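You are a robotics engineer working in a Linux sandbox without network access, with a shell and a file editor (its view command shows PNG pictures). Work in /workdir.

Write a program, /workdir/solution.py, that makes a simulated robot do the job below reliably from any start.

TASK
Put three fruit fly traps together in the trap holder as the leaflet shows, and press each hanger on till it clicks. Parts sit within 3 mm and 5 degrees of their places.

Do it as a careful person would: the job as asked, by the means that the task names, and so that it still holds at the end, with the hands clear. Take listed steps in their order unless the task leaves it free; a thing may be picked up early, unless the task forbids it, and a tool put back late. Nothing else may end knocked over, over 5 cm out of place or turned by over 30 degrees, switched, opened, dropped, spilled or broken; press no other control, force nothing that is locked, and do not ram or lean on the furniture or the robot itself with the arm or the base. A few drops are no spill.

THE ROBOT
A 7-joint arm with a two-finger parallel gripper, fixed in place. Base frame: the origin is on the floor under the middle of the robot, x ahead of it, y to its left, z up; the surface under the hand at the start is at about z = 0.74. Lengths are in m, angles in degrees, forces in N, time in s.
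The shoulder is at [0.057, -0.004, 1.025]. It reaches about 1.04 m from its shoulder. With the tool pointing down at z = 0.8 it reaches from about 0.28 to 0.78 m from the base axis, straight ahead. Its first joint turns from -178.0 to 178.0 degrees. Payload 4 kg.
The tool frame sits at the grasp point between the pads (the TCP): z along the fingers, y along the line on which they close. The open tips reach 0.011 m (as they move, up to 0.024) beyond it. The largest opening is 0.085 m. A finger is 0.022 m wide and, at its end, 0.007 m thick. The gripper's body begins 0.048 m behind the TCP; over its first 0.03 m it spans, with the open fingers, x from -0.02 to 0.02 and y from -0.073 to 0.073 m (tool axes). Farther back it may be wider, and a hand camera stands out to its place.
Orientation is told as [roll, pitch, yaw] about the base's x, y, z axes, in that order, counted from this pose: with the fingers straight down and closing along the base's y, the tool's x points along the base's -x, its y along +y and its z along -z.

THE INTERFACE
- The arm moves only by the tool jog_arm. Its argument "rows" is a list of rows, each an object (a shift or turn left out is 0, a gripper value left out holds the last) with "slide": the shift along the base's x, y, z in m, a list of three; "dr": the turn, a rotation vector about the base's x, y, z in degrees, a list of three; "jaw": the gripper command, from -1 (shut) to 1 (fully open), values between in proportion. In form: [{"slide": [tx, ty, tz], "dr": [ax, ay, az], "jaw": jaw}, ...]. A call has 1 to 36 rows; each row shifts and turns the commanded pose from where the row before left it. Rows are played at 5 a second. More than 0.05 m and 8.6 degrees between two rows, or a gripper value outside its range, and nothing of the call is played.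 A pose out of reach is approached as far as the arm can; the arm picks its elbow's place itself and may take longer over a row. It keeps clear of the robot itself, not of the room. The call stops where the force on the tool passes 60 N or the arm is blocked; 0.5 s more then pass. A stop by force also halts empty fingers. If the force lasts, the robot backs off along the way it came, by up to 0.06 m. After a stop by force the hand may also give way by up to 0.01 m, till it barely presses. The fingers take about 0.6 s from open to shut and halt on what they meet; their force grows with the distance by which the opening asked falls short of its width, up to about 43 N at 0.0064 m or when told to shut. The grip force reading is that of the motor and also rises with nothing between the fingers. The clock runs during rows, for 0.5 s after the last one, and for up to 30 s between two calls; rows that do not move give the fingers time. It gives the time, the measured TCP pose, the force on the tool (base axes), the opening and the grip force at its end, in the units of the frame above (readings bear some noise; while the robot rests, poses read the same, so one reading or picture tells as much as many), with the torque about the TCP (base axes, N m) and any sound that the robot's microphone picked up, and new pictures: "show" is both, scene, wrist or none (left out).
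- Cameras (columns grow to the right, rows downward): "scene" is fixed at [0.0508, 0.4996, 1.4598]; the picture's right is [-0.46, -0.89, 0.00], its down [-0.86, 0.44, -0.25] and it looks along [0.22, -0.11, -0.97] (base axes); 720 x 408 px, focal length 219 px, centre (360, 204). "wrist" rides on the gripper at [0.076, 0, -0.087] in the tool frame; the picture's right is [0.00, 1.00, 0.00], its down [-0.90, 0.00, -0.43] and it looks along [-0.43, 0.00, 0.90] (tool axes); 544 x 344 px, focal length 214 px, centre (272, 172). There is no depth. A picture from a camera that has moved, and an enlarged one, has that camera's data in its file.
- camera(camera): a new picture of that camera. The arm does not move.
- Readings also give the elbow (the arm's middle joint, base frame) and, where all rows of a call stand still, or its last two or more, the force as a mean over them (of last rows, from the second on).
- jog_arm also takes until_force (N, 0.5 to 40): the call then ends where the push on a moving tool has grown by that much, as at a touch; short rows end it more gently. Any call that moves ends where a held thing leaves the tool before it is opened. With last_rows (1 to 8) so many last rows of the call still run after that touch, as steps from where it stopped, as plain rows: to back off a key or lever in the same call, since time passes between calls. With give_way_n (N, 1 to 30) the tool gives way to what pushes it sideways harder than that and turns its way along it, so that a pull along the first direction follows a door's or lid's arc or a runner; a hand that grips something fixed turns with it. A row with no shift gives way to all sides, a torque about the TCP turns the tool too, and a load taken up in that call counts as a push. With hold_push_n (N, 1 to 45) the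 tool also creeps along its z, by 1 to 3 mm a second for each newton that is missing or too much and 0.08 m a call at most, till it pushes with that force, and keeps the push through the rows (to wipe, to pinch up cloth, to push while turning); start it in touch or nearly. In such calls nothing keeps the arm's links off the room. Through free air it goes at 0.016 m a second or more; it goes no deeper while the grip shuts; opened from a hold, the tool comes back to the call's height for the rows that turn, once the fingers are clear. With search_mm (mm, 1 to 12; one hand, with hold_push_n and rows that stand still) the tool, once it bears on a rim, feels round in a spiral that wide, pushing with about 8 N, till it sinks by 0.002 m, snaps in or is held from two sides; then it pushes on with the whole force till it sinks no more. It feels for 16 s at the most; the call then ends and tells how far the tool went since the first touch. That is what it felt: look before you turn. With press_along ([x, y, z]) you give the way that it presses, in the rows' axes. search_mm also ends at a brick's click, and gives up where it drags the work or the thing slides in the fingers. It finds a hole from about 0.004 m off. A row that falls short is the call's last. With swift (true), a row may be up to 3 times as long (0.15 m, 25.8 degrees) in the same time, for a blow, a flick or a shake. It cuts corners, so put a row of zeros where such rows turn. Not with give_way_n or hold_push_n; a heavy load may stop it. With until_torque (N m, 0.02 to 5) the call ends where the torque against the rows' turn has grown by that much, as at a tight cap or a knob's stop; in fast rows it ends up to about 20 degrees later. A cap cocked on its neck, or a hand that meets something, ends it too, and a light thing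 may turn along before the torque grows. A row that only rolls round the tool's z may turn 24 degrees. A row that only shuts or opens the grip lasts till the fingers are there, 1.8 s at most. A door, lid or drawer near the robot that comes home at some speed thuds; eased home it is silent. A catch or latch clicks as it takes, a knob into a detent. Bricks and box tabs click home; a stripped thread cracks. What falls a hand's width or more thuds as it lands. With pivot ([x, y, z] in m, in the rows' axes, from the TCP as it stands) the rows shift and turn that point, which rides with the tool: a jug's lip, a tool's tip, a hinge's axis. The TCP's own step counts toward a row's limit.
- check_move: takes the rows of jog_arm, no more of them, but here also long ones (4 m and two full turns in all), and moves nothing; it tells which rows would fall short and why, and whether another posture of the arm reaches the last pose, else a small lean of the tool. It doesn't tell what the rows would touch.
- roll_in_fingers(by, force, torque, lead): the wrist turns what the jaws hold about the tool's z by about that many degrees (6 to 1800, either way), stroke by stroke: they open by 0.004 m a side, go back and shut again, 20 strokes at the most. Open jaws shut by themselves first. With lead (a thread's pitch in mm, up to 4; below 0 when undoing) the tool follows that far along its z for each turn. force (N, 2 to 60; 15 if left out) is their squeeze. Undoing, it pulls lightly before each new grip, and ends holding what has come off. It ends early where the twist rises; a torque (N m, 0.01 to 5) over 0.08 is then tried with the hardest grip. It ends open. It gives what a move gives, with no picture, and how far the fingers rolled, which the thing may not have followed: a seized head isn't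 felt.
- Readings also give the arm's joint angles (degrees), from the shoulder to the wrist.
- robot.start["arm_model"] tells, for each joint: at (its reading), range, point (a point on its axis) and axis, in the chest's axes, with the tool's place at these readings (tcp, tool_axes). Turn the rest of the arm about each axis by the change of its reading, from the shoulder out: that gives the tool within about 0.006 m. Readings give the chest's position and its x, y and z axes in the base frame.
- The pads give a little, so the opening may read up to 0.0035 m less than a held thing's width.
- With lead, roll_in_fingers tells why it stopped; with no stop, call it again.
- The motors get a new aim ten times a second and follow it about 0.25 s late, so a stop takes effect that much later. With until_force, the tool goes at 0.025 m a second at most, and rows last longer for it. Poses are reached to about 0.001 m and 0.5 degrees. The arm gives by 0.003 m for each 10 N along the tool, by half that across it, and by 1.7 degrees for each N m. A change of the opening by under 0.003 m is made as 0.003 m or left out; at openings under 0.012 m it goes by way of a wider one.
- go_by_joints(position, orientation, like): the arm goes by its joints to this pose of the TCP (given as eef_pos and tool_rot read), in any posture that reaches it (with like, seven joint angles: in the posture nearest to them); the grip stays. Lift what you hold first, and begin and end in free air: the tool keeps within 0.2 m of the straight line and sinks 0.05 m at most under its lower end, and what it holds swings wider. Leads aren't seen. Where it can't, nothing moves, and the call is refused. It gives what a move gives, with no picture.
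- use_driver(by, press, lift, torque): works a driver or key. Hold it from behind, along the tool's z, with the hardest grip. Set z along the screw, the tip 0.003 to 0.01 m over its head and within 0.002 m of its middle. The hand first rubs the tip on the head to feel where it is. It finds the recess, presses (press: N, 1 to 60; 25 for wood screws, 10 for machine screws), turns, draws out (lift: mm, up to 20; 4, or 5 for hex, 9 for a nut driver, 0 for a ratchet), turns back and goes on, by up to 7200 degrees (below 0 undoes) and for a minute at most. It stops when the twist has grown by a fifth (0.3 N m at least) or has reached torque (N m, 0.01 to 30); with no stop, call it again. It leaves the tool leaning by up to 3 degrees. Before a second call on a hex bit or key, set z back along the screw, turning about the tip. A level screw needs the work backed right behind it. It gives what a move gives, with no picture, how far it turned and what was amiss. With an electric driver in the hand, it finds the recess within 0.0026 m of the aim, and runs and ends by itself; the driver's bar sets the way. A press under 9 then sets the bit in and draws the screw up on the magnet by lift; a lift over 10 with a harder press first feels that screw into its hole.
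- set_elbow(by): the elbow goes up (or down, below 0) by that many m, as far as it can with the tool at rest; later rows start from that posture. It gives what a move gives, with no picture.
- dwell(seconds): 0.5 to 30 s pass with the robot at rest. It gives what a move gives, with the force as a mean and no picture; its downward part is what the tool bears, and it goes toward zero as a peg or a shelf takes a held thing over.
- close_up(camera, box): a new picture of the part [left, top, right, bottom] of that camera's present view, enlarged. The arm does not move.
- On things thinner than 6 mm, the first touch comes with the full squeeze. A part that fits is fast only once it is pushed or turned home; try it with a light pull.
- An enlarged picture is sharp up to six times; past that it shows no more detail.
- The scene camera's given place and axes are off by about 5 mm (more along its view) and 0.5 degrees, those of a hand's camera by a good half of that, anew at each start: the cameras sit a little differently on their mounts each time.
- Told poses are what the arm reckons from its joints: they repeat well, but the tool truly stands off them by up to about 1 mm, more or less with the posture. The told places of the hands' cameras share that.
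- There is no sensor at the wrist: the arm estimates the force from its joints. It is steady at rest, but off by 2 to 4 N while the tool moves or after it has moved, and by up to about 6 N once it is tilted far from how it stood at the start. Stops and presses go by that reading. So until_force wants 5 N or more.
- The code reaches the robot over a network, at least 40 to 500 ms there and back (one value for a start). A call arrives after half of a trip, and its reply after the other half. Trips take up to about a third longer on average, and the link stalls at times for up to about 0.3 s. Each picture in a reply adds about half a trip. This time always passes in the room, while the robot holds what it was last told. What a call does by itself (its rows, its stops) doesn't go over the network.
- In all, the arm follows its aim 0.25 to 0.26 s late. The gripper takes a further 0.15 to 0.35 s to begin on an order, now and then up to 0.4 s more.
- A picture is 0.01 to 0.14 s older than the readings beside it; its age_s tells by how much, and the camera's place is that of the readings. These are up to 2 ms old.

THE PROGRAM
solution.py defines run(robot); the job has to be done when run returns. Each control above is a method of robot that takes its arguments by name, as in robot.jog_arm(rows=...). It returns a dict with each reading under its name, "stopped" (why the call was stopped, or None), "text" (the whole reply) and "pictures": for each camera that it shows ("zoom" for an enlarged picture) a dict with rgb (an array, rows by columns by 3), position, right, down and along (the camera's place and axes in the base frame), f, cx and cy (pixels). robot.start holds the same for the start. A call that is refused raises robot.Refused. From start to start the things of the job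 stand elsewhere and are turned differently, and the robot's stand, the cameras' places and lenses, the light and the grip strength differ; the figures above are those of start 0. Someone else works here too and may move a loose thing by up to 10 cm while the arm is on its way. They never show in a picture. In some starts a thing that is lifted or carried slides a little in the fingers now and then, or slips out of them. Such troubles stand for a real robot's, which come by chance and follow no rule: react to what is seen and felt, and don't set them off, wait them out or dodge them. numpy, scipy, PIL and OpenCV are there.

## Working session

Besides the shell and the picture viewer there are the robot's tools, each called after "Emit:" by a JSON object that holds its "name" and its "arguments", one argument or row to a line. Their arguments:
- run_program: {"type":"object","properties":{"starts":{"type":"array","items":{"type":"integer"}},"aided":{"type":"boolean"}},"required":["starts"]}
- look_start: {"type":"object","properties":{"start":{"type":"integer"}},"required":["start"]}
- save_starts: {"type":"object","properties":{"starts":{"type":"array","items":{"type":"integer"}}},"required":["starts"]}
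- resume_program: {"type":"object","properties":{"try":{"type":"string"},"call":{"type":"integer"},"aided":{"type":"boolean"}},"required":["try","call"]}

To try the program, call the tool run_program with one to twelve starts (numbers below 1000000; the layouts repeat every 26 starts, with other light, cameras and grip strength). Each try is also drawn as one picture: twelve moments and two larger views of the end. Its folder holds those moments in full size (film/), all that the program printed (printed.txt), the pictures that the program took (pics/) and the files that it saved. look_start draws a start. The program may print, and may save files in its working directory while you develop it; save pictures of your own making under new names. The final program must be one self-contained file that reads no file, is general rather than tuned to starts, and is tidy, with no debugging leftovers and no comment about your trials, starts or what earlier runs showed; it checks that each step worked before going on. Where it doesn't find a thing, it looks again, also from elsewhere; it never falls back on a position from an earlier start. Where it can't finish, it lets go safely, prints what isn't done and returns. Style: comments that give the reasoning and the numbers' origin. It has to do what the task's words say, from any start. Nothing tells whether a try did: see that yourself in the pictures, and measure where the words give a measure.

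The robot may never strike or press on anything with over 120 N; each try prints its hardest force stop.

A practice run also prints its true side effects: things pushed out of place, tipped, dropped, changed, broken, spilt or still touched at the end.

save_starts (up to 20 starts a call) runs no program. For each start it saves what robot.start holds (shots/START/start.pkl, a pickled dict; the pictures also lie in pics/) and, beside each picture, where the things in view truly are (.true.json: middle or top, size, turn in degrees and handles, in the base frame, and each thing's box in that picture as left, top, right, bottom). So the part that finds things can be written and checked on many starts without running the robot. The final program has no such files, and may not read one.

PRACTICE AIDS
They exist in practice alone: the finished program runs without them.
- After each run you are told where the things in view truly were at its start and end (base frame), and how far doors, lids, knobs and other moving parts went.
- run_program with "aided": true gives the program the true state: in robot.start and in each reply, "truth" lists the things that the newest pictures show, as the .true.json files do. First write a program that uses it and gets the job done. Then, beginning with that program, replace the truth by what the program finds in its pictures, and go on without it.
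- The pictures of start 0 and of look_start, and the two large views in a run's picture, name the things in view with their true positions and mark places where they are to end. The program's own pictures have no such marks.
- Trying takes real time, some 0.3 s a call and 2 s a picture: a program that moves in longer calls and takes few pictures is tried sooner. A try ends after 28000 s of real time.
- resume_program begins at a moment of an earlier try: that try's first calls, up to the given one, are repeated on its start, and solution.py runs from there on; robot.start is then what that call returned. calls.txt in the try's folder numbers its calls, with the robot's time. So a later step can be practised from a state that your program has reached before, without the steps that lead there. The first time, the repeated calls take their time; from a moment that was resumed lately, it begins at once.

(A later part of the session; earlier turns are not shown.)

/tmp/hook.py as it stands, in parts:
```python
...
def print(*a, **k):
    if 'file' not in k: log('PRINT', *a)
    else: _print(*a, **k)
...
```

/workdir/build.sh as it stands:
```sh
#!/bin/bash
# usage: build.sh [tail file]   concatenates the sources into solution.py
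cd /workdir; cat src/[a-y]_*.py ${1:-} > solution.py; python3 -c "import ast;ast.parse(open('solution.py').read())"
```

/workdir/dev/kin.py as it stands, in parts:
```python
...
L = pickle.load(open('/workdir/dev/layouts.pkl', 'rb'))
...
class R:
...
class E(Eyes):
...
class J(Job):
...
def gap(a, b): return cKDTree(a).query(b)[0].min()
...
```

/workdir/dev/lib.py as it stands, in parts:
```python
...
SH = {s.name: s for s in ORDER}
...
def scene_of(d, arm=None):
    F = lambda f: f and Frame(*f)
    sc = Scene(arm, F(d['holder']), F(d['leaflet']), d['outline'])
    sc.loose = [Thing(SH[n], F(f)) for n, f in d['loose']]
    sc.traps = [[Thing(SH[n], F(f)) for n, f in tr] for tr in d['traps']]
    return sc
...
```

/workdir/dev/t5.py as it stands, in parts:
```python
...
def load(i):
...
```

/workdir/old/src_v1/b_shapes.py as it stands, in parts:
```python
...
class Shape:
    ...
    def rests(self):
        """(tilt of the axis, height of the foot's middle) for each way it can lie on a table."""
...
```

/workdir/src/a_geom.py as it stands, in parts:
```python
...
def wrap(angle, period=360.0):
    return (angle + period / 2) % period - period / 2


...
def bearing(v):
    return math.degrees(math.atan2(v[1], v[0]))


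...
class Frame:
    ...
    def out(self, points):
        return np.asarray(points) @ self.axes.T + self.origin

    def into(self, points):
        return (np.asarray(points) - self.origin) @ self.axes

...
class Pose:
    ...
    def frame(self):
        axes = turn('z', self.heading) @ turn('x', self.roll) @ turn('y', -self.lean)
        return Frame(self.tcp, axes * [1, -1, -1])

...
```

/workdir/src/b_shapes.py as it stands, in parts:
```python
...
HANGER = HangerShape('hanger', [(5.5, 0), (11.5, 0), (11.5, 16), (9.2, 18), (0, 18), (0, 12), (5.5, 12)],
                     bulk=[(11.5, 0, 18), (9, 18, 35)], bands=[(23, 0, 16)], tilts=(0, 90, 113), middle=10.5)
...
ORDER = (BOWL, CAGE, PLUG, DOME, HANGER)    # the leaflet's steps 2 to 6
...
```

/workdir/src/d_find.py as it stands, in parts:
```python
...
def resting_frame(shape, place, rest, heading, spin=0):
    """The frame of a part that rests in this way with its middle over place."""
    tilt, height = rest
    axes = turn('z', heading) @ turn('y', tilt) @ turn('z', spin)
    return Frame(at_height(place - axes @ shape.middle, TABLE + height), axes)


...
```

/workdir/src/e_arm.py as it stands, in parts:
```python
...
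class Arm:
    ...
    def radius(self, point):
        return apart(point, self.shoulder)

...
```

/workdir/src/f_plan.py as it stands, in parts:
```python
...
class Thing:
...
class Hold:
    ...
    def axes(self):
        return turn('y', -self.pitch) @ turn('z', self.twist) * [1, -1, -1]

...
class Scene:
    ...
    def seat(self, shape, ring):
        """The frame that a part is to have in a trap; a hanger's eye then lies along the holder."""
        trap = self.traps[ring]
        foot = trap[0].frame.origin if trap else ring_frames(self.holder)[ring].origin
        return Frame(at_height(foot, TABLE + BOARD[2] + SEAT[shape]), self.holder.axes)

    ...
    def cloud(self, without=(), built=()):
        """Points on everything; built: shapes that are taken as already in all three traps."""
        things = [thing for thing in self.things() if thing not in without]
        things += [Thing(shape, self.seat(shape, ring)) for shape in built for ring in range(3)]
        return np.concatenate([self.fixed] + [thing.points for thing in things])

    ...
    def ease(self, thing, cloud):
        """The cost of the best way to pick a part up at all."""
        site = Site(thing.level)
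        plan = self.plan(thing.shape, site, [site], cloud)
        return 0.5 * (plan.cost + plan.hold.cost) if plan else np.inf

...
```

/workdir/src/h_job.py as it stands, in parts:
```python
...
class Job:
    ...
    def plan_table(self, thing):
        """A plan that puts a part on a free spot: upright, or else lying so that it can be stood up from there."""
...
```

```bash
cd /workdir && ls runs/031_start141 | head -20; ls runs/031_start141 | tail -20; cat dev/kin2.py; cat dev/hook.py | head -150
```

```text
S061.pkl
S317.pkl
V.pkl
calls.txt
film
film.png
log.txt
o012.jpg
o013.jpg
o020.jpg
o021.jpg
o022.jpg
o023.jpg
o024.jpg
o025.jpg
o026.jpg
o027.jpg
o028.jpg
o029.jpg
o030.jpg
o081.jpg
o082.jpg
o083.jpg
o084.jpg
o085.jpg
o086.jpg
o087.jpg
o088.jpg
o089.jpg
o090.jpg
o091.jpg
o092.jpg
o093.jpg
o094.jpg
o095.jpg
o096.jpg
pics
printed.txt
solution.py
texts.txt
"""dry run: the last part of a kind lies dropped close to the holder while the traps are built up to its step"""
from kin import *
def drop(seed, verbose=False):
    rng = np.random.default_rng(seed); r = R(); j = r.job = J(r); j.eyes = E(r, j.arm); j.eyes.job = j; j.log, j.costs, j.mishaps, j.lost = [], [], 0, []
    sc = j.eyes.scene = layout(rng, j.arm, 0); shape = (BOWL, CAGE, PLUG, DOME, HANGER, HANGER, HANGER)[seed % 7]; ring = int(rng.choice([1, 2, 2])); step = ORDER.index(shape)
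    for k, s in enumerate(ORDER[:step + 1]):
        for g in range(3 if k < step else ring):
            sc.loose.remove(next(t for t in sc.loose if t.shape is s)); sc.traps[g].append(Thing(s, sc.seat(s, g)))
    j.clicked = [shape is HANGER and g < ring for g in range(3)]
    sc.loose.remove(next(t for t in sc.loose if t.shape is shape))
    while True:
        p = sc.holder.out([(ring - 1) * .125 + rng.normal(0, .025), rng.choice([-1, -1, -1, 1]) * (.106 + rng.normal(0, .025)), 0])
        t = Thing(shape, resting_frame(shape, p, shape.rests[rng.integers(len(shape.rests))], rng.uniform(0, 360), rng.uniform(0, 180)))
        others = np.concatenate([o.points for o in sc.loose] + [sc.fixed])
        if sc.vacant(t.middle, shape) and gap(others[:, :2], t.points[:, :2]) > .001: break
    sc.loose.append(t); desc = f'{shape.name} ring{ring} at{(sc.holder.into(t.middle)[:2] * 100).round(1)} tilt{t.frame.tilt:.0f} hd{wrap(bearing(t.frame.axis) - bearing(sc.holder.axes[:, 0])):.0f} r{j.arm.radius(t.middle):.2f}'
    t0 = time.process_time(); out = io.StringIO()
    with contextlib.redirect_stdout(out):
        for g in range(3): j.persist(j.build, shape, g)
    text = out.getvalue().strip(); ok = all(len(tr) > step for tr in sc.traps)
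    print(seed, 'OK' if ok else 'FAIL', desc, f'grips {len(j.log)} mishaps {j.mishaps} maxcost {max(j.costs or [0]):.1f} cpu{time.process_time() - t0:.0f}', '' if ok and not j.mishaps else text.replace('\n', ' | ')[:120], flush=True)
    if verbose: print('\n'.join(j.log))
if __name__ == '__main__':
    a, n = int(sys.argv[1]), int(sys.argv[2])
    for seed in range(a, a + n): drop(seed, n == 1)


# ======== development hooks (never in the final file)
import pickle, time, traceback, sys, io, zlib
from PIL import Image
np.set_printoptions(precision=1, suppress=True, linewidth=200)
LOG = open('log.txt', 'w'); DBG = {'n': 0, 'job': None, 'views': [], 'k': 0, 'inject': None}
P_DROP, P_HARD, P_SKEW = DEV_SETTINGS
def log(*a):
    j = DBG['job']; print(f"[{j.arm.reply['time_s']:.0f}]" if j else '', *a, file=LOG, flush=True)
_print = print
def print(*a, **k):
    if 'file' not in k: log('PRINT', *a)
    else: _print(*a, **k)
def truth_err(shape, frame):
    T = [t for t in DBG.get('truth', []) if shape.name.replace('stem', 'bowl') in t['name']]
    if not T: return ''
    mid = frame.out([0, 0, shape.height / 2]); t = min(T, key=lambda t: np.linalg.norm(mid - t['centre']))
    return f"err{(mid - t['centre']) * 1e3} tilt {frame.tilt:.1f}/{t['tilt']}" + (f" yaw {bearing(frame.axes[:, 0]):.1f}/{t['yaw']}" if shape is HANGER else '')
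def draw(view, fits):
    im = view.rgb.copy()
    for s, f in fits:
        p, _ = view.edges_of(s, f, 2.5 * MM)
        for x, y in np.round(view.project(f.out(p))).astype(int): im[y:y + 1, x:x + 1] = (255, 0, 255)
    Image.fromarray(im).save(f"o{view.n:03d}.jpg", quality=92)
_View = View.__init__
def vinit(self, picture, opening=None, mount=None):
    _View(self, picture, opening, mount); DBG['n'] += 1; self.n = DBG['n']; self.fits = []
    DBG['views'].append(({k: picture[k] for k in ('rgb', 'position', 'right', 'down', 'along', 'f', 'cx', 'cy')}, opening, mount, DBG.get('truth'), self.n))
View.__init__ = vinit
_refine = refine
def refine(views, shape, frame, *a, **k):
    f, found = _refine(views, shape, frame, *a, **k)
    who = sys._getframe(1).f_code.co_name; view = views[0]
    if who in ('admit', 'fit', 'confirm'):
        log(f'  v{view.n} {who} {shape.name} found {found:.2f} moved{(f.origin - frame.origin) * 1e3}', truth_err(shape, f)); draw(view, [(shape, f)])
    elif who == '<genexpr>' and sys._getframe(2).f_code.co_name == 'measure_stem': log(f'  v{view.n} stem found {found:.2f} moved{(f.origin - frame.origin) * 1e3}', truth_err(shape, f)); draw(view, [(shape, f)])
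    elif who == '<genexpr>' and sys._getframe(2).f_code.co_name == 'gauge': DBG['gauge'] = DBG.get('gauge', [])[-1:] + [(view, found)]
    return f, found
_gauge = Job.gauge
def gauge(self):
    f0 = self.held.frame; DBG['gauge'] = []
    try: _gauge(self)
    finally:
        if DBG.get('gauge') and self.holding():
            view = DBG['gauge'][0][0]; f = self.held.frame; s = self.held.shape
            log(f"  v{view.n} gauge {s.name} found {[round(g[1], 2) for g in DBG['gauge']]} moved{(f.origin - f0.origin) * 1e3} {np.degrees(np.arccos(min(1, f.axis @ f0.axis))):.1f}deg o{self.arm.opening * 1e3:.1f} g{self.arm.reply['grip_force']}", truth_err(s, view.tool @ f)); draw(view, [(s, view.tool @ f)])
Job.gauge = gauge
_identify = Eyes.identify
def identify(self, view, shape, *a, **k):
    t, q = _identify(self, view, shape, *a, **k); f = t.frame
    if view.f > 230 or q > .3 and DBG.get('verbose'): log(f'  v{view.n} identify {shape.name} q{q:.2f} at{self.scene.holder.into(t.middle)[:2] * 100}', truth_err(shape, f))
    if view.f > 230: draw(view, [(shape, f)])
    return t, q
Eyes.identify = identify
_confirm = Eyes.confirm
def confirm(self, t):
    f0 = t.frame; ok = _confirm(self, t)
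    log(f'  confirm {t.shape.name} {ok} moved{(t.frame.origin - f0.origin) * 1e3}', truth_err(t.shape, t.frame)); return ok
Eyes.confirm = confirm
_measure_eye = Eyes.measure_eye
def measure_eye(self, frame):
    f = _measure_eye(self, frame); view = View(*DBG['views'][-1][:3]); DBG['views'].pop(); DBG['n'] -= 1; view.n -= 1
    log(f'  v{view.n} EYE before {bearing(frame.axes[:, 0]):.1f}', truth_err(HANGER, f)); draw(view, [(EYE, f)]); return f
Eyes.measure_eye = measure_eye
_locate = locate
def locate(views, colours, shape, place):
    t0 = time.process_time(); fits = _locate(views, colours, shape, place); f, q = best_of(fits); sc = DBG['job'].scene
    log(f'  v{views[0].n}-{views[-1].n} LOCATE {shape.name} place{place * 1e3} q{q:.2f} at{sc.holder.into(f.out(shape.middle)) * 100} ok{sc.possible(Thing(shape, f))}', truth_err(shape, f), f'cpu{time.process_time() - t0:.0f}')
    for v in views: draw(v, [(shape, f)])
    pickle.dump((shape.name, place, [v.n for v in views], dump_scene(sc)), open(f'L{views[0].n:03d}.pkl', 'wb'))
    return fits
def dump_scene(sc):
    F = lambda f: f and (f.origin, f.axes)
    return dict(holder=F(sc.holder), leaflet=F(sc.leaflet), outline=sc.outline, loose=[(t.shape.name, F(t.frame)) for t in sc.loose], traps=[[(t.shape.name, F(t.frame)) for t in tr] for tr in sc.traps])
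_survey = Eyes.survey
def survey(self):
    log(f"#{DBG['k']} survey"); _survey(self)
    log(f"#{DBG['k']} surveyed; missing", [s.name for s in self.scene.missing()]); pickle.dump(dump_scene(self.scene), open(f"S{DBG['k']:03d}.pkl", 'wb'))
Eyes.survey = survey
class Spy:
    def __init__(self, robot): self.r = robot; self.start = robot.start; self.Refused = robot.Refused
    def __getattr__(self, name):
        def call(**kw):
            inj, j = DBG['inject'], DBG['job']
            if time.time() - DBG['t0'] > 3000: raise RuntimeError('real time cap')
            if name == 'jog_arm' and inj and j.held and 'until_force' not in kw:
                who = [f.name for f in traceback.extract_stack()]; n = len(kw['rows'])
                if inj[0] == 'hard' and 'fit' in who and 'travel' not in who: inj = ('rows', int(inj[1] * (n - 3)))
                if inj[0] == 'rows':
                    if inj[1] < n:
                        rows = [dict(r) for r in kw['rows'][:inj[1] + 4]]; rows[inj[1]]['jaw'] = min(1, 2 * (j.plan.hold.width + .012) / .085 - 1)
                        self.r.jog_arm(rows=rows); out = self.r.jog_arm(rows=[{'jaw': j.arm.jaw}] * 4); DBG['k'] += 2
                        out['stopped'] = 'the held thing left the tool (injected)'; DBG['inject'] = None
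                        log(f"  #{DBG['k']} INJECTED DROP at{j.scene.holder.into(out['eef_pos']) * 100}"); return out
                    DBG['inject'] = ('rows', inj[1] - n)
            out = getattr(self.r, name)(**kw); DBG['k'] += 1
            if out.get('pictures') and 'truth' in out: DBG['truth'] = out['truth']
            if name == 'jog_arm' and (out['stopped'] or 'reach' in out['text'] or 'heard' in out):
                log(f"  #{DBG['k']} n{len(kw['rows'])} stop={str(out['stopped'])[:60]} at{j.scene.holder.into(out['eef_pos']) * 100 if j.scene else ''} F{np.array(out['force'])} o{out['opening'] * 1e3:.1f}", out.get('heard', ''))
                if out['stopped'] or 'reach' in out['text']: print(DBG['k'], out['text'][:2500], file=open('texts.txt', 'a'))
            if name == 'check_move' and 'would fall short' in out['text']: log('  CHECK', out['text'][-200:])
            if name == 'go_by_joints': log('  JOINTS', out['stopped'], out['joint angles'])
            return out
        return call
def traced(cls, name, show):
    f = getattr(cls, name)
    def g(self, *a, **k):
        log(f"#{DBG.get('k')} {name}", show(self, *a))
        return f(self, *a, **k)
    setattr(cls, name, g)
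def pl(j, t, P):
    h = P.hold; r = DBG['rng']; DBG['inject'] = None
    if r.random() < P_DROP and P.source is not P.target: DBG['inject'] = ('hard', r.random()) if r.random() < P_HARD and P.target.frame.origin[2] > TABLE + .011 and P.target.frame.tilt < 1 else ('rows', int(r.integers(5, 35)))
    return f"{h.shape.name} at{j.scene.holder.into(t.middle) * 100} tilt{t.frame.tilt:.0f} c{P.cost:.2f} b{h.band} p{h.pitch} tw{h.twist:.0f} pl{h.play * 1e3:.0f} h{h.height * 1e3:.1f} i{h.inset * 1e3:.0f} take(sw{j.arm.swing(P.take):.0f} l{P.take.lean:.0f} r{P.take.roll:.0f}) leave(sw{j.arm.swing(P.leave):.0f} l{P.leave.lean:.0f}) to{j.scene.holder.into(P.target.frame.origin) * 100} tilt{P.target.frame.tilt:.0f}"
traced(Job, 'grip', pl)
traced(Job, 'press_from_above', lambda j, r: r)
traced(Job, 'straighten', lambda j, r: (r, j.fault(r)))
traced(Eyes, 'unwind', lambda e, h: (bool(h), e.arm.reply['joint angles']))
traced(Job, 'free_hand', lambda j: f'holding {j.holding()} o{j.arm.opening * 1e3:.1f}')
_route = Scene.route
def route(self, goal, opening, held=None):
    t0 = time.process_time(); way = _route(self, goal, opening, held)
    if held or way is None: log('  route', way and f'z{way[0].tcp[2]:.2f} r{self.arm.radius(self.arm.aim.tcp):.2f}>{self.arm.radius(way[0].tcp):.2f}>{self.arm.radius(way[1].tcp):.2f}>{self.arm.radius(goal.tcp):.2f} z{goal.tcp[2]:.2f}', f'cpu{time.process_time() - t0:.1f}')
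    return way
Scene.route = route
_placing = Job.placing
def placing(self, target, align=False):
    if P_SKEW and sys._getframe(1).f_code.co_name == 'fit' and DBG['rng'].random() < P_SKEW:
        d = level(DBG['rng'].uniform(0, 360)) * (2.8 if self.held.shape is BOWL else 4) * MM * (self.held.shape is not HANGER)
        target = target.turned(turn('z', 15), target.origin).shifted(d); log('  SKEWED', d * 1e3)
    return _placing(self, target, align)
Job.placing = placing
_press = Job.press
def press(self):
    if P_SKEW and self.held and DBG['rng'].random() < .5: return log('  PRESS SKIPPED')
    z0 = self.arm.pose.tcp[2]; _press(self); log(f'  pressed: clicked {self.arm.catch} sank {(z0 - self.arm.pose.tcp[2]) * 1e3:.1f} F{self.arm.push:.1f}')
Job.press = press
_run, _init = run, Job.__init__
def init(self, robot): _init(self, robot); DBG['job'] = self
Job.__init__ = init
def run(robot):
    t0, c0 = time.time(), time.process_time(); DBG['t0'] = t0
    DBG['rng'] = np.random.default_rng(zlib.crc32(robot.start['pictures']['wrist']['rgb'].tobytes()))
    try: _run(Spy(robot))
    except Exception: log(traceback.format_exc()); _print(traceback.format_exc()[-400:])
    log('end', f'real {time.time() - t0:.0f} cpu {time.process_time() - c0:.0f}')
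    j = DBG['job']
    pickle.dump({'views': DBG['views'], 'tint': j.eyes.tint, 'scene': j.scene and dump_scene(j.scene)}, open('V.pkl', 'wb'))
```

```bash
cd /workdir && cat src/e_arm.py; cat dev/kin.py
```

```text
# ---------------------------------------------------------------- the arm

class Arm:
    """Moves the hand and keeps track of the commanded pose.

    The arm sticks within about 1 mm of its aim and rows add up on the aim, not
    on the measured pose.  So the aim is what is tracked here; it is taken anew
    from the readings only after a call that ended early or fell short.
    """
    ROW_STEP, ROW_TURN = 0.045, 8.0     # just under the interface's limits for a row
    MOST_SWING = 160                    # joint 7 ends at 175 from "camera away from the base"

    def __init__(self, robot):
        self.robot = robot
        self.jaw = 1.0
        self.catch = None       # true after a catch was heard to take, false after one was heard to let go
        self._read(robot.start)
        self.aim = self.pose
        model = robot.start['arm_model']
        points = np.array(model['point'] + [model['tcp']])
        chest = Frame(np.array(robot.start['chest position']), np.array(robot.start['chest axes']).T)
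        self.shoulder = chest.out(points[1])
        self.upper, self.fore, self.wrist = (np.linalg.norm(points[b] - points[a])
                                             for a, b in ((1, 3), (3, 5), (5, 7)))

    def _read(self, reply):
        self.reply = reply
        axes = Rotation.from_euler('xyz', reply['tool_rot'], degrees=True).as_matrix() * [-1, 1, -1]
        self.pose = Pose.of(Frame(np.array(reply['eef_pos']), axes))
        self.opening = reply['opening']
        self.push = reply['force'][2]
        for sound in re.findall('snap|click|pop', str(reply.get('heard'))):
            self.catch = sound != 'pop'

    # Paths run in cylinder coordinates round the shoulder, so that they neither
    # cut through the robot's column nor wind joint 7 past its end.

    def azimuth(self, point):
        return bearing(point - self.shoulder)

    def radius(self, point):
        return apart(point, self.shoulder)

    def swing(self, pose):
        """The hand's heading counted from straight outward: about joint 7's angle."""
        return wrap(pose.heading - self.azimuth(pose.tcp))

    def polar(self, radius, azimuth, z, swing, lean=0.0, roll=0.0):
        return Pose(at_height(self.shoulder + radius * level(azimuth), z), azimuth + swing, lean, roll)

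    def path(self, start, goal, step=ROW_STEP, ease=False):
        """The poses after each row from start to goal."""
        a, b = (np.array([self.radius(p.tcp), self.azimuth(p.tcp), p.tcp[2], self.swing(p), p.lean, p.roll])
                for p in (start, goal))
        change = b - a
        change[1] = wrap(change[1])
        length = np.linalg.norm([change[0], np.radians(change[1]) * max(a[0], b[0]), change[2]])
        angle = np.hypot(abs(change[1] + change[3]) + abs(change[5]), change[4]) + abs(change[5])
        count = max(1, int(np.ceil(max(length / step, angle / self.ROW_TURN) - 1e-6)))
        steps = np.ones(count)
        if ease and count > 1:
            steps = np.r_[0.4, steps[1:], 0.4, 0.2]
        return [self.polar(*(a + change * t)) for t in np.cumsum(steps) / steps.sum()]

    @staticmethod
    def rows(start, poses):
        """Rows through the poses, and the pose they end at: they are rounded so that no remainders add up."""
        rows, frame = [], start.frame
        for pose in poses:
            slide = np.round(pose.tcp - frame.origin, 4)
            dr = np.round(Rotation.from_matrix(pose.frame.axes @ frame.axes.T).as_rotvec(degrees=True), 1)
            frame = Frame(frame.origin + slide, rotvec(np.radians(dr)) @ frame.axes)
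            rows.append({'slide': slide.tolist(), 'dr': dr.tolist()})
        return rows, Pose.of(frame)

    def strain(self, pose):
        """How near a pose is to the arm's limits, elbow up: 0 is easy, over 1 is out of reach."""
        finger = pose.frame.axis
        x, y, z = (pose.tcp - self.wrist * finger - self.shoulder).tolist()     # from the shoulder to the wrist
        out, span = max(math.hypot(x, y), MM), math.hypot(x, y, z)
        dip = arccos((span ** 2 + self.fore ** 2 - self.upper ** 2) / (2 * span * self.fore))
        slope = math.atan2(z, out) - math.radians(dip)                          # of the forearm
        bend = arccos(math.cos(slope) * (finger[0] * x + finger[1] * y) / out + math.sin(slope) * finger[2])
        # Each limit with the distance from it at which it begins to count: the arm stretched out,
        # the elbow folded, the wrist over the shoulder, joint 6 and joint 7 at their ends.
        return max(0.0, 1 - (self.upper + self.fore - 0.004 - span) / 0.04, 1 - (span - 0.24) / 0.05,
                   1 - (out - 0.15) / 0.01, 1 - (113 - bend) / 12, 1 - (self.MOST_SWING - abs(self.swing(pose))) / 40)

    def play(self, poses, **options):
        """Plays rows through these poses; returns why it ended early, or None."""
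        for first in range(0, len(poses), 36):
            rows, end = self.rows(self.aim, poses[first:first + 36])
            rows[0]['jaw'] = self.jaw
            try:
                self._read(self.robot.jog_arm(rows=rows, **options))
            except self.robot.Refused as refusal:
                return str(refusal)
            reason = self.reply['stopped']
            if not reason and 'out of reach' in self.reply['text']:
                reason = 'out of reach'
            self.aim = self.pose if reason else end
            if reason:
                return reason
        return None

    def course(self, waypoints, step=ROW_STEP):
        """The poses after each row through the waypoints, easing off at each."""
        return [pose for ends in zip([self.aim, *waypoints], waypoints) for pose in self.path(*ends, step, ease=True)]

    def can_follow(self, waypoints):
        """Whether the arm gets through the waypoints from its present posture."""
        poses = self.course(waypoints)
        rows, _ = self.rows(self.aim, poses[::-(len(poses) // 36 + 1)][::-1])
        try:
            return 'would fall short' not in self.robot.check_move(rows=rows)['text']
        except self.robot.Refused:
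            return True

    def move(self, *waypoints, step=ROW_STEP):
        """Goes through free air and comes to rest."""
        poses = self.course(waypoints, step)
        reason = self.play(poses + poses[-1:])
        if reason:
            raise Mishap(f'a free move ended early: {reason}')

    def feel(self, goal, force, step=0.004):
        """Goes slowly to the goal; returns why it ended early (a touch), or None."""
        return self.play(self.path(self.aim, goal, step), until_force=force)

    def set_jaws(self, opening):
        """The command is in proportion to the opening; 5 rows cover its delay and travel."""
        jaw = float(np.clip(2 * opening / FULL_OPENING - 1, -1, 1))
        if jaw != self.jaw:
            self.jaw = jaw
            self.play([self.aim] * 5)

    def raise_elbow(self):
        """Turning the hand drags the elbow sideways, which uses up the wrist's range."""
        if abs(self.reply['joint angles'][2]) > 25:
            with contextlib.suppress(self.robot.Refused):
                self._read(self.robot.set_elbow(by=0.3))

    @property
    def flipped(self):
        """A leaning hand can take the wrist past straight, after which joints 5 and 7 are half a turn off."""
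        twist, bend = self.reply['joint angles'][4:6]
        return bend < 0 and abs(twist) > 90

    def take_usual_posture(self, pose):
        """Goes to a pose by the joints, with the elbow up and the wrist bent down; false if that is refused."""
        angles = Rotation.from_matrix(pose.frame.axes * [-1, 1, -1]).as_euler('xyz', degrees=True)
        usual = [self.azimuth(pose.tcp), 30, 0, 70, 0, 80, self.swing(pose)]
        try:
            self._read(self.robot.go_by_joints(position=pose.tcp.tolist(), orientation=angles.tolist(),
                                               like=[float(angle) for angle in usual]))
        except self.robot.Refused:
            return False
        self.aim = self.pose
        return True

"""Kinematic dry run of the planner with perfect sight. usage: kin.py first count p_fallen"""
from lib import *
import traceback, time, io, contextlib
St = pickle.load(open('/workdir/shots/0/start.pkl', 'rb'))
L = pickle.load(open('/workdir/dev/layouts.pkl', 'rb'))
class Refused(Exception): pass
class R:
    start = St; Refused = Refused
    def __init__(s): s.t = 0; s.o = .085; s.worst = 0; s.minroom = 1
    def check_move(s, rows): assert len(rows) <= 36; return {'text': ''}
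    def jog_arm(s, rows, **k):
        j = s.job; f = j.arm.aim.frame
        for r in rows:
            f = Frame(f.origin + r['slide'], rotvec(np.radians(r['dr'])) @ f.axes); s.t += .2 if 'until_force' not in k else max(.2, np.linalg.norm(r['slide']) / .025)
            P = Pose.of(f); st = j.arm.strain(P)
            if st > s.worst and s.t > 8: s.worst = st; s.where = ([x.name for x in traceback.extract_stack()][-6:-2], f'r{j.arm.radius(P.tcp):.2f} z{P.tcp[2]:.2f} sw{j.arm.swing(P):.0f} l{P.lean:.0f} ro{P.roll:.0f}')
        s.t += .8; jaw = rows[0]['jaw']; s.o = (jaw + 1) / 2 * .085 if jaw > -1 else s.width
        return dict(St, eef_pos=f.origin, tool_rot=Rotation.from_matrix(f.axes * [-1, 1, -1]).as_euler('xyz', degrees=True), opening=s.o, stopped=None, text='', force=[0, 0, 0], **{'joint angles': [0] * 7})
class E(Eyes):
    def confirm(s, t): return True
    def measure_eye(s, f): return f
    def measure_stem(s, b): return True
    def close_look(s, *a): return None
    def look(s, *a): return None
    def explore(s): pass
    def survey(s):
        pass
        for t in s.job.lost:
            if t not in s.scene.loose: s.scene.loose.append(t)
        s.job.lost = []
    def admit(s, v, shape, ring): s.scene.traps[ring].append(Thing(shape, s.scene.seat(shape, ring))); return True
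class J(Job):
    def __init__(s, r): super().__init__(r); s.edges = []
    def gauge(s): pass
    def press(s): s.arm.catch = True
    def grip(s, t, p):
        s.arm.robot.width = p.hold.width; h = p.hold
        s.log.append(f"{h.shape.name} at{s.scene.holder.into(t.middle)[:2] * 100} tilt{t.frame.tilt:.0f} hd{wrap(bearing(t.frame.axis) - bearing(s.scene.holder.axes[:, 0])):.0f} c{p.cost:.2f} p{h.pitch} tw{h.twist} pl{h.play * 1e3:.0f} h{h.height * 1e3:.1f} i{h.inset * 1e3:.0f} take(sw{s.arm.swing(p.take):.0f} l{p.take.lean:.0f} r{p.take.roll:.0f}) leave(sw{s.arm.swing(p.leave):.0f} l{p.leave.lean:.0f}) to{s.scene.holder.into(p.target.frame.origin) * 100} tilt{p.target.frame.tilt:.0f}")
        s.costs.append(p.cost); s.edges += [round(100 * inside(s.scene.outline, p.target.frame.origin))] * bool(p.target.frame.origin[2] < TABLE + .0119 or p.target.frame.tilt > 5); super().grip(t, p)
S.refine = lambda views, shape, frame, *a: (frame, 1.0)
def gap(a, b): return cKDTree(a).query(b)[0].min()
def layout(rng, arm, fallen):
    d = list(L.values())[rng.integers(len(L))]; sc = scene_of(d, arm); sc.loose = []
    pool = [(Frame(*e['holder']).into(f[0])) for e in L.values() for _, f in e['loose']]
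    for shape in (BOWL, DOME, CAGE, PLUG, HANGER):
        for _ in range(3):
            down = rng.random() < fallen
            while True:
                p = sc.holder.out(pool[rng.integers(len(pool))] + np.r_[rng.normal(0, .03, 2), 0])
                if down and rng.random() < .6: p = sc.holder.out([rng.uniform(-.25, .25), rng.uniform(-.15, .15), 0])
                rest = shape.rests[rng.integers(len(shape.rests)) if down else int(shape is HANGER)]
                t = Thing(shape, resting_frame(shape, p, rest, rng.uniform(0, 360), rng.uniform(0, 180)))
                others = np.concatenate([o.points for o in sc.loose] + [sc.fixed])
                if sc.vacant(t.middle, shape) and inside(sc.outline, t.points).min() > .01 and .27 < arm.radius(t.middle) < .86 and abs(arm.azimuth(t.middle)) < 97 and gap(others[:, :2], t.points[:, :2]) > .002 and (down or not sc.loose or gap(others[:-len(sc.fixed), :2], t.points[:, :2]) > GAP): break
            sc.loose.append(t)
    return sc
GAP = .02
def one(seed, fallen, verbose=False):
    rng = np.random.default_rng(seed); r = R(); j = r.job = J(r); j.eyes = E(r, j.arm); j.eyes.job = j; j.log, j.costs, j.mishaps, j.lost = [], [], 0, []
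    sc = j.eyes.scene = layout(rng, j.arm, fallen); t0 = time.process_time(); out = io.StringIO()
    with contextlib.redirect_stdout(out): j.do(); j.finish()
    text = out.getvalue().strip(); ok = 'All three' in text
    print(seed, 'OK' if ok else 'FAIL', f'grips {len(j.log)} mishaps {j.mishaps} maxcost {max(j.costs):.1f} t{r.t:.0f} cpu{time.process_time() - t0:.0f} strain{r.worst:.2f} edges {j.edges}', r.where if r.worst > 1.02 else '', '' if ok and not j.mishaps else text.replace('\n', ' | ')[:300], flush=True)
    if not ok: print('    left', [(t.shape.name, (sc.holder.into(t.middle)[:2] * 100).round(1).tolist(), round(t.frame.tilt), round(wrap(bearing(t.frame.axis) - bearing(sc.holder.axes[:, 0]))), round(j.arm.radius(t.middle), 2)) for t in sc.loose][:6], 'leaflet', sc.holder.into(sc.leaflet.origin)[:2] * 100)
    if verbose: print('\n'.join(j.log))
    return j
if __name__ == '__main__':
    a, n, fallen = int(sys.argv[1]), int(sys.argv[2]), float(sys.argv[3])
    for seed in range(a, a + n): one(seed, fallen, n == 1)
```

```bash
cd /workdir && ./build.sh && cat dev/lib.py && cat > dev/u20.py <<'EOF'
from kin import *
d = pickle.load(open('/workdir/runs/031_start141/S317.pkl', 'rb'))
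r = R(); j = r.job = J(r); j.eyes = E(r, j.arm); j.eyes.job = j; j.log, j.costs, j.mishaps, j.lost = [], [], 0, []
sc = j.eyes.scene = scene_of(d, j.arm)
print([len(t) for t in sc.traps])
for t in sc.loose:
    print(t.shape.name, sc.holder.into(t.middle) * 100, 'foot', sc.holder.into(t.frame.origin) * 100, 'hd', wrap(bearing(t.frame.axis) - bearing(sc.holder.axes[:, 0])), 'r', j.arm.radius(t.middle), 'ease', sc.ease(t, sc.cloud([t])), 'alone', sc.ease(t, sc.cloud(sc.loose)))
EOF
cd dev && OMP_NUM_THREADS=1 python u20.py
```

```text
import sys, pickle, re, glob, numpy as np
import os; sys.path.insert(0, os.environ.get('SOL', '/workdir'))
import solution as S
from solution import *
np.set_printoptions(precision=2, suppress=True, linewidth=200)
SH = {s.name: s for s in ORDER}
def views(run):
    d = pickle.load(open(f'/workdir/runs/{run}/V.pkl', 'rb'))
    return {v[4]: v for v in d['views']}, d
def mk(v, blur=0, noise=0, mount=None):
    p = dict(v[0])
    if blur:
        k = p['f'] / 214
        p['rgb'] = cv2.GaussianBlur(np.asarray(p['rgb']), (0, 0), blur)
    if noise: p['rgb'] = np.clip(p['rgb'] + np.random.default_rng(0).normal(0, noise, p['rgb'].shape), 0, 255).astype(np.uint8)
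    return View(p, v[1], v[2] if mount is None else mount)
def lines(run, pat):
    return [l for l in open(f'/workdir/runs/{run}/log.txt') if re.search(pat, l)]
def vnum(l): return int(re.search(r' v(\d+)', l).group(1))
def scene_of(d, arm=None):
    F = lambda f: f and Frame(*f)
    sc = Scene(arm, F(d['holder']), F(d['leaflet']), d['outline'])
    sc.loose = [Thing(SH[n], F(f)) for n, f in d['loose']]
    sc.traps = [[Thing(SH[n], F(f)) for n, f in tr] for tr in d['traps']]
    return sc
RUNS16 = [f'016_start{s}' for s in (1, 2, 3, 4, 5, 7, 8, 9, 10, 11, 12, 26)]
[4, 4, 4]
hanger [ 1.03 11.95  1.15] foot [ 0.29 12.69  1.15] hd -45.07609060882805 r 0.723489075035151 ease 1.212822288685527 alone 1.212822288685527
hanger [-10.2  -10.01   1.14] foot [ -9.18 -10.27   1.14] hd 165.56827305818342 r 0.5237000282150444 ease 1.4393601955882214 alone 1.1099406901441995
hanger [-11.09  -6.23   1.15] foot [-10.1   -5.88   1.16] hd -160.4953266416736 r 0.5625007069738105 ease inf alone inf
```

View /workdir/runs/031_start141/o076.jpg

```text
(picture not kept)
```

```bash
cd /workdir/dev && cat > u21.py <<'EOF'
"""share of poses close to the board from which a dropped part can be taken and put on the table"""
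from kin import *
import collections
name, n, seed0 = sys.argv[1], int(sys.argv[2]), int(sys.argv[3]) if len(sys.argv) > 3 else 0
shape = SH[name]; step = ORDER.index(shape); bad = 0; t0 = time.process_time()
for seed in range(seed0, seed0 + n):
    rng = np.random.default_rng(seed); r = R(); j = r.job = J(r); j.eyes = E(r, j.arm); j.eyes.job = j; j.log, j.costs, j.mishaps, j.lost = [], [], 0, []
    d = list(L.values())[rng.integers(len(L))]; sc = j.eyes.scene = scene_of(d, j.arm); sc.loose = []; sc.traps = [[], [], []]
    ring = int(rng.integers(3))
    for k, s in enumerate(ORDER[:step + 1]):
        for g in range(3 if k < step else ring): sc.traps[g].append(Thing(s, sc.seat(s, g)))
    side = rng.choice([-1, -1, -1, 1]); x = rng.uniform(-.17, .17); rest = shape.rests[rng.choice(len(shape.rests), p=None if shape is not HANGER else [.1, .7, .2])]; hd, sp = rng.uniform(0, 360), rng.uniform(0, 180)
    want = rng.choice([.0, .0, .003, .008]); others = sc.cloud()
    for y in np.arange(.05, .15, .0005):
        t = Thing(shape, resting_frame(shape, sc.holder.out([x, side * y, 0]), rest, hd, sp)); loc = sc.holder.into(t.points)
        low = loc[loc[:, 2] < .0125]
        if (np.abs(low[:, 1]).min() > .048 + want) and gap(others, t.points) > .001: break
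    sc.loose.append(t); p = j.plan_table(t)
    if not p:
        bad += 1; print(seed, f'ring{ring} at{(sc.holder.into(t.middle)[:2] * 100).round(1)} tilt{t.frame.tilt:.0f} hd{wrap(bearing(t.frame.axis) - bearing(sc.holder.axes[:, 0])):.0f} r{j.arm.radius(t.middle):.2f} ease {sc.ease(t, sc.cloud([t])):.1f}', flush=True)
print(name, 'bad', bad, 'of', n, f'cpu {time.process_time() - t0:.0f}')
EOF
export OMP_NUM_THREADS=1; (timeout 550 python u21.py hanger 60 > /tmp/h0.txt &  timeout 550 python u21.py plug 40 > /tmp/p0.txt; wait); cat /tmp/h0.txt /tmp/p0.txt
```

```text
0 ring1 at[-15.6  -6. ] tilt0 hd90 r0.43 ease inf
1 ring1 at[-12.1   6.9] tilt113 hd157 r0.64 ease inf
10 ring2 at[11.2 -6.3] tilt90 hd-130 r0.54 ease inf
11 ring0 at[3.5 5.9] tilt0 hd45 r0.66 ease inf
17 ring2 at[ 2.  -6.1] tilt90 hd167 r0.43 ease inf
20 ring0 at[-12.9  -6.3] tilt90 hd-123 r0.42 ease inf
25 ring0 at[-9.6  6.4] tilt90 hd46 r0.65 ease inf
26 ring1 at[-14.7  -6.3] tilt90 hd23 r0.42 ease inf
27 ring2 at[-12.9  -6.2] tilt90 hd20 r0.55 ease inf
30 ring0 at[-13.9   6.6] tilt90 hd-33 r0.69 ease inf
35 ring1 at[14.8  6.3] tilt113 hd80 r0.67 ease inf
41 ring2 at[-12.7   6.8] tilt113 hd-9 r0.69 ease inf
30 ring0 at[-13.9   6.4] tilt0 hd45 r0.69 ease inf
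plug bad 1 of 40 cpu 310
```

```bash
cd /workdir && grep -h "PRINT\|unwind\|JOINTS\|straighten\|press_from" runs/031_start1{30,31,32,33,34,35,36,37,38,39,40}/log.txt | cut -c1-170; grep -n "admit\|stem found" runs/031_start138/log.txt | cut -c1-150 | head -60; grep -h "grip .* tw" runs/0*/log.txt | grep -v "tw0 " | awk '{for(i=1;i<=NF;i++) if($i ~ /^tw/) print $4, $i}' | sort | uniq -c
```

```text
[740] PRINT Looking again, since a free move ended early: stopped in row 8: the held thing left the tool; the commanded pose is now the measured one.
[860] PRINT All three traps are together, and each hanger has clicked.
[802] PRINT All three traps are together, and each hanger has clicked.
[258] PRINT Looking again, since the bowl is no longer where it was.
[846] #405 straighten (1, 'it stands off the middle of its ring')
[946] #461 straighten (2, 'it stands off the middle of its ring')
[970] PRINT All three traps are together, and each hanger has clicked.
[599] PRINT Looking again, since the jaws did not close on the dome as they should.
[738] #316 unwind (False, [-10.4, 79.9, -63.5, 45.5, -154.8, -90.9, 108.4])
[744]   JOINTS None [10.7, 15.2, -14.8, 82.9, 3.6, 82.1, -70.4]
[1049] PRINT All three traps are together, and each hanger has clicked.
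[677] PRINT Looking again, since the hanger is no longer where it was.
[927] PRINT All three traps are together, and each hanger has clicked.
[669] #296 unwind (True, [117.2, 54.6, 56.7, 135.5, -150.5, 24.7, 96.1])
[697] #305 unwind (False, [-22.2, 84.7, -65.5, 45.2, -156.4, -100.9, 116.5])
[704]   JOINTS None [2.5, 15.9, -12.1, 81.9, 3.1, 82.4, -2.4]
[903] PRINT All three traps are together, and each hanger has clicked.
[513] PRINT Looking again, since the hanger is no longer where it was.
[870] PRINT All three traps are together, and each hanger has clicked.
[738] #372 straighten (2, 'it stands off the middle of its ring')
[759] PRINT All three traps are together, and each hanger has clicked.
[630] PRINT Looking again, since the hanger is no longer where it was.
[764] #361 unwind (False, [7.4, 38.7, -24.4, 100.4, -159.0, -45.6, 110.5])
[768]   JOINTS None [14.1, 16.0, -12.4, 81.8, 3.2, 82.5, -53.7]
[823] #390 straighten (1, 'it stands off the middle of its ring')
[964] PRINT All three traps are together, and each hanger has clicked.
[456] PRINT Looking again, since the plug does not sit as it should.
[1034] PRINT All three traps are together, and each hanger has clicked.
[857] #381 unwind (False, [-65.3, 53.1, -26.3, 69.7, -156.6, -62.3, 96.6])
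[862]   JOINTS None [-24.5, 11.8, 8.6, 94.4, 29.2, 74.8, -96.0]
[924] #409 straighten (2, "its hanger's eye does not lie along the holder")
[950] PRINT All three traps are together, and each hanger has clicked.
12:[152]   v17 admit bowl found 0.67 moved[-0.2  0.3  0.5] err[ 0.3 -0.1 -0. ] tilt 0.0/0
18:[185]   v20 admit bowl found 0.69 moved[-0.1 -0.1  0.4] err[ 0.8 -0.4 -0.1] tilt 0.0/0
24:[216]   v23 admit bowl found 0.58 moved[ 0.1 -0.1  0.4] err[-0.1 -0.2 -0.1] tilt 0.0/0
30:[239]   v26 stem found 1.00 moved[-0.4  0.6  0. ] err[-0.1  0.5 -0.5] tilt 0.0/0
31:[239]   v26 stem found 1.00 moved[-0.4  0.1  0. ] err[-0.1  0.5 -0.5] tilt 0.0/0
32:[252]   v27 admit cage found 0.88 moved[0.  0.5 1.2] err[-0.   0.5  1.7] tilt 0.0/0
38:[271]   v30 stem found 1.00 moved[-0.1  0.2  0. ] err[ 0.7 -0.2 -0.5] tilt 0.0/0
39:[271]   v30 stem found 1.00 moved[-0.1  0.2  0. ] err[ 0.7 -0.2 -0.5] tilt 0.0/0
40:[284]   v31 admit cage found 0.91 moved[0.3 0.3 1. ] err[0.5 0.6 1.5] tilt 0.0/0
46:[304]   v34 stem found 1.00 moved[0.7 0.2 0. ] err[ 0.6 -0.1 -0.5] tilt 0.0/0
47:[304]   v34 stem found 1.00 moved[-0.3  0.2  0. ] err[ 0.6 -0.1 -0.5] tilt 0.0/0
48:[318]   v35 admit cage found 0.92 moved[0.4 0.4 1.2] err[ 0.5 -0.1  1.7] tilt 0.0/0
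54:[340]   v38 stem found 1.00 moved[0.5 0.1 0. ] err[0.5 0.6 0.5] tilt 0.0/0
55:[340]   v38 stem found 1.00 moved[-0.4  0.1  0. ] err[0.5 0.6 0.5] tilt 0.0/0
56:[353]   v39 admit plug found 0.84 moved[-0.2  0.5  0.3] err[0.3 0.6 0.3] tilt 0.0/0
62:[370]   v42 stem found 1.00 moved[0.1 0.1 0. ] err[ 0.8 -0.   0.5] tilt 0.0/0
63:[370]   v42 stem found 1.00 moved[0.1 0.1 0. ] err[ 0.8 -0.   0.5] tilt 0.0/0
64:[383]   v43 admit plug found 0.82 moved[0.2 0.5 0. ] err[ 0.9 -0.   0. ] tilt 0.0/0
70:[403]   v46 stem found 1.00 moved[0.5 0.1 0. ] err[0.1 0.  0.5] tilt 0.0/0
71:[403]   v46 stem found 1.00 moved[0.  0.1 0. ] err[0.1 0.  0.5] tilt 0.0/0
72:[416]   v47 admit plug found 0.80 moved[0.1 0.6 0.5] err[ 0.2 -0.3  0.5] tilt 0.0/0
78:[441]   v50 stem found 1.00 moved[0.4 0.1 0. ] err[0.9 0.8 0.5] tilt 0.0/0
79:[441]   v50 stem found 1.00 moved[-0.1  0.1  0. ] err[0.9 0.8 0.5] tilt 0.0/0
80:[454]   v51 admit dome found 0.67 moved[-0.1  0.2  0.6] err[0.7 1.  1.1] tilt 0.0/0
86:[477]   v54 stem found 0.99 moved[ 0.  -0.2  0. ] err[ 0.8 -0.2  0.5] tilt 0.0/0
87:[477]   v54 stem found 0.99 moved[ 0.  -0.2  0. ] err[ 0.8 -0.2  0.5] tilt 0.0/0
88:[491]   v55 admit dome found 0.69 moved[ 0.2 -0.3 -0.1] err[0.5 0.5 0.4] tilt 0.0/0
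94:[511]   v58 stem found 1.00 moved[-0.4 -0.2  0. ] err[-0.3 -0.2  0.5] tilt 0.0/0
95:[511]   v58 stem found 1.00 moved[ 0.1  0.2 -0. ] err[-0.3 -0.2  0.5] tilt 0.0/0
96:[525]   v59 admit dome found 0.63 moved[ 0.7 -0.2 -0.2] err[0.4 0.1 0.3] tilt 0.0/0
107:[593]   v64 stem found 0.99 moved[-0.2 -0.5 -0. ] err[0.7 0.3 0.5] tilt 0.0/0
108:[593]   v64 stem found 1.00 moved[ 0.3 -0.   0. ] err[0.7 0.3 0.5] tilt 0.0/0
112:[614]   v66 admit hanger found 0.96 moved[ 0.3 -0.1 -1. ] err[ 0.  -0.3 -0.5] tilt 0.0/0 yaw -43.7/135.0
138:[804]   v82 stem found 1.00 moved[ 0.5 -0.3 -0. ] err[ 1.3 -0.5  0.5] tilt 0.0/0
139:[804]   v82 stem found 1.00 moved[ 0.  -0.2 -0. ] err[ 1.3 -0.5  0.5] tilt 0.0/0
143:[823]   v84 admit hanger found 0.91 moved[-0.1 -0.1 -1.1] err[ 1.3  0.4 -0.6] tilt 0.0/0 yaw -47.0/135.0
149:[839]   v88 admit hanger found 0.91 moved[-0.3 -0.1 -1.1] err[ 0.5  0.4 -0.6] tilt 0.0/0 yaw -42.9/134.0
166:[939]   v96 stem found 1.00 moved[0.4 0.3 0. ] err[0.1 0.1 0.5] tilt 0.0/0
167:[939]   v96 stem found 0.99 moved[-0.5 -0.2 -0. ] err[0.2 0.1 0.5] tilt 0.0/0
171:[958]   v98 admit hanger found 0.95 moved[ 0.  -0.3 -1. ] err[ 0.6 -0.7 -0.5] tilt 0.0/0 yaw -45.3/134.0
      4 hanger tw-90
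      2 hanger tw202
      4 hanger tw225
     22 hanger tw90
```

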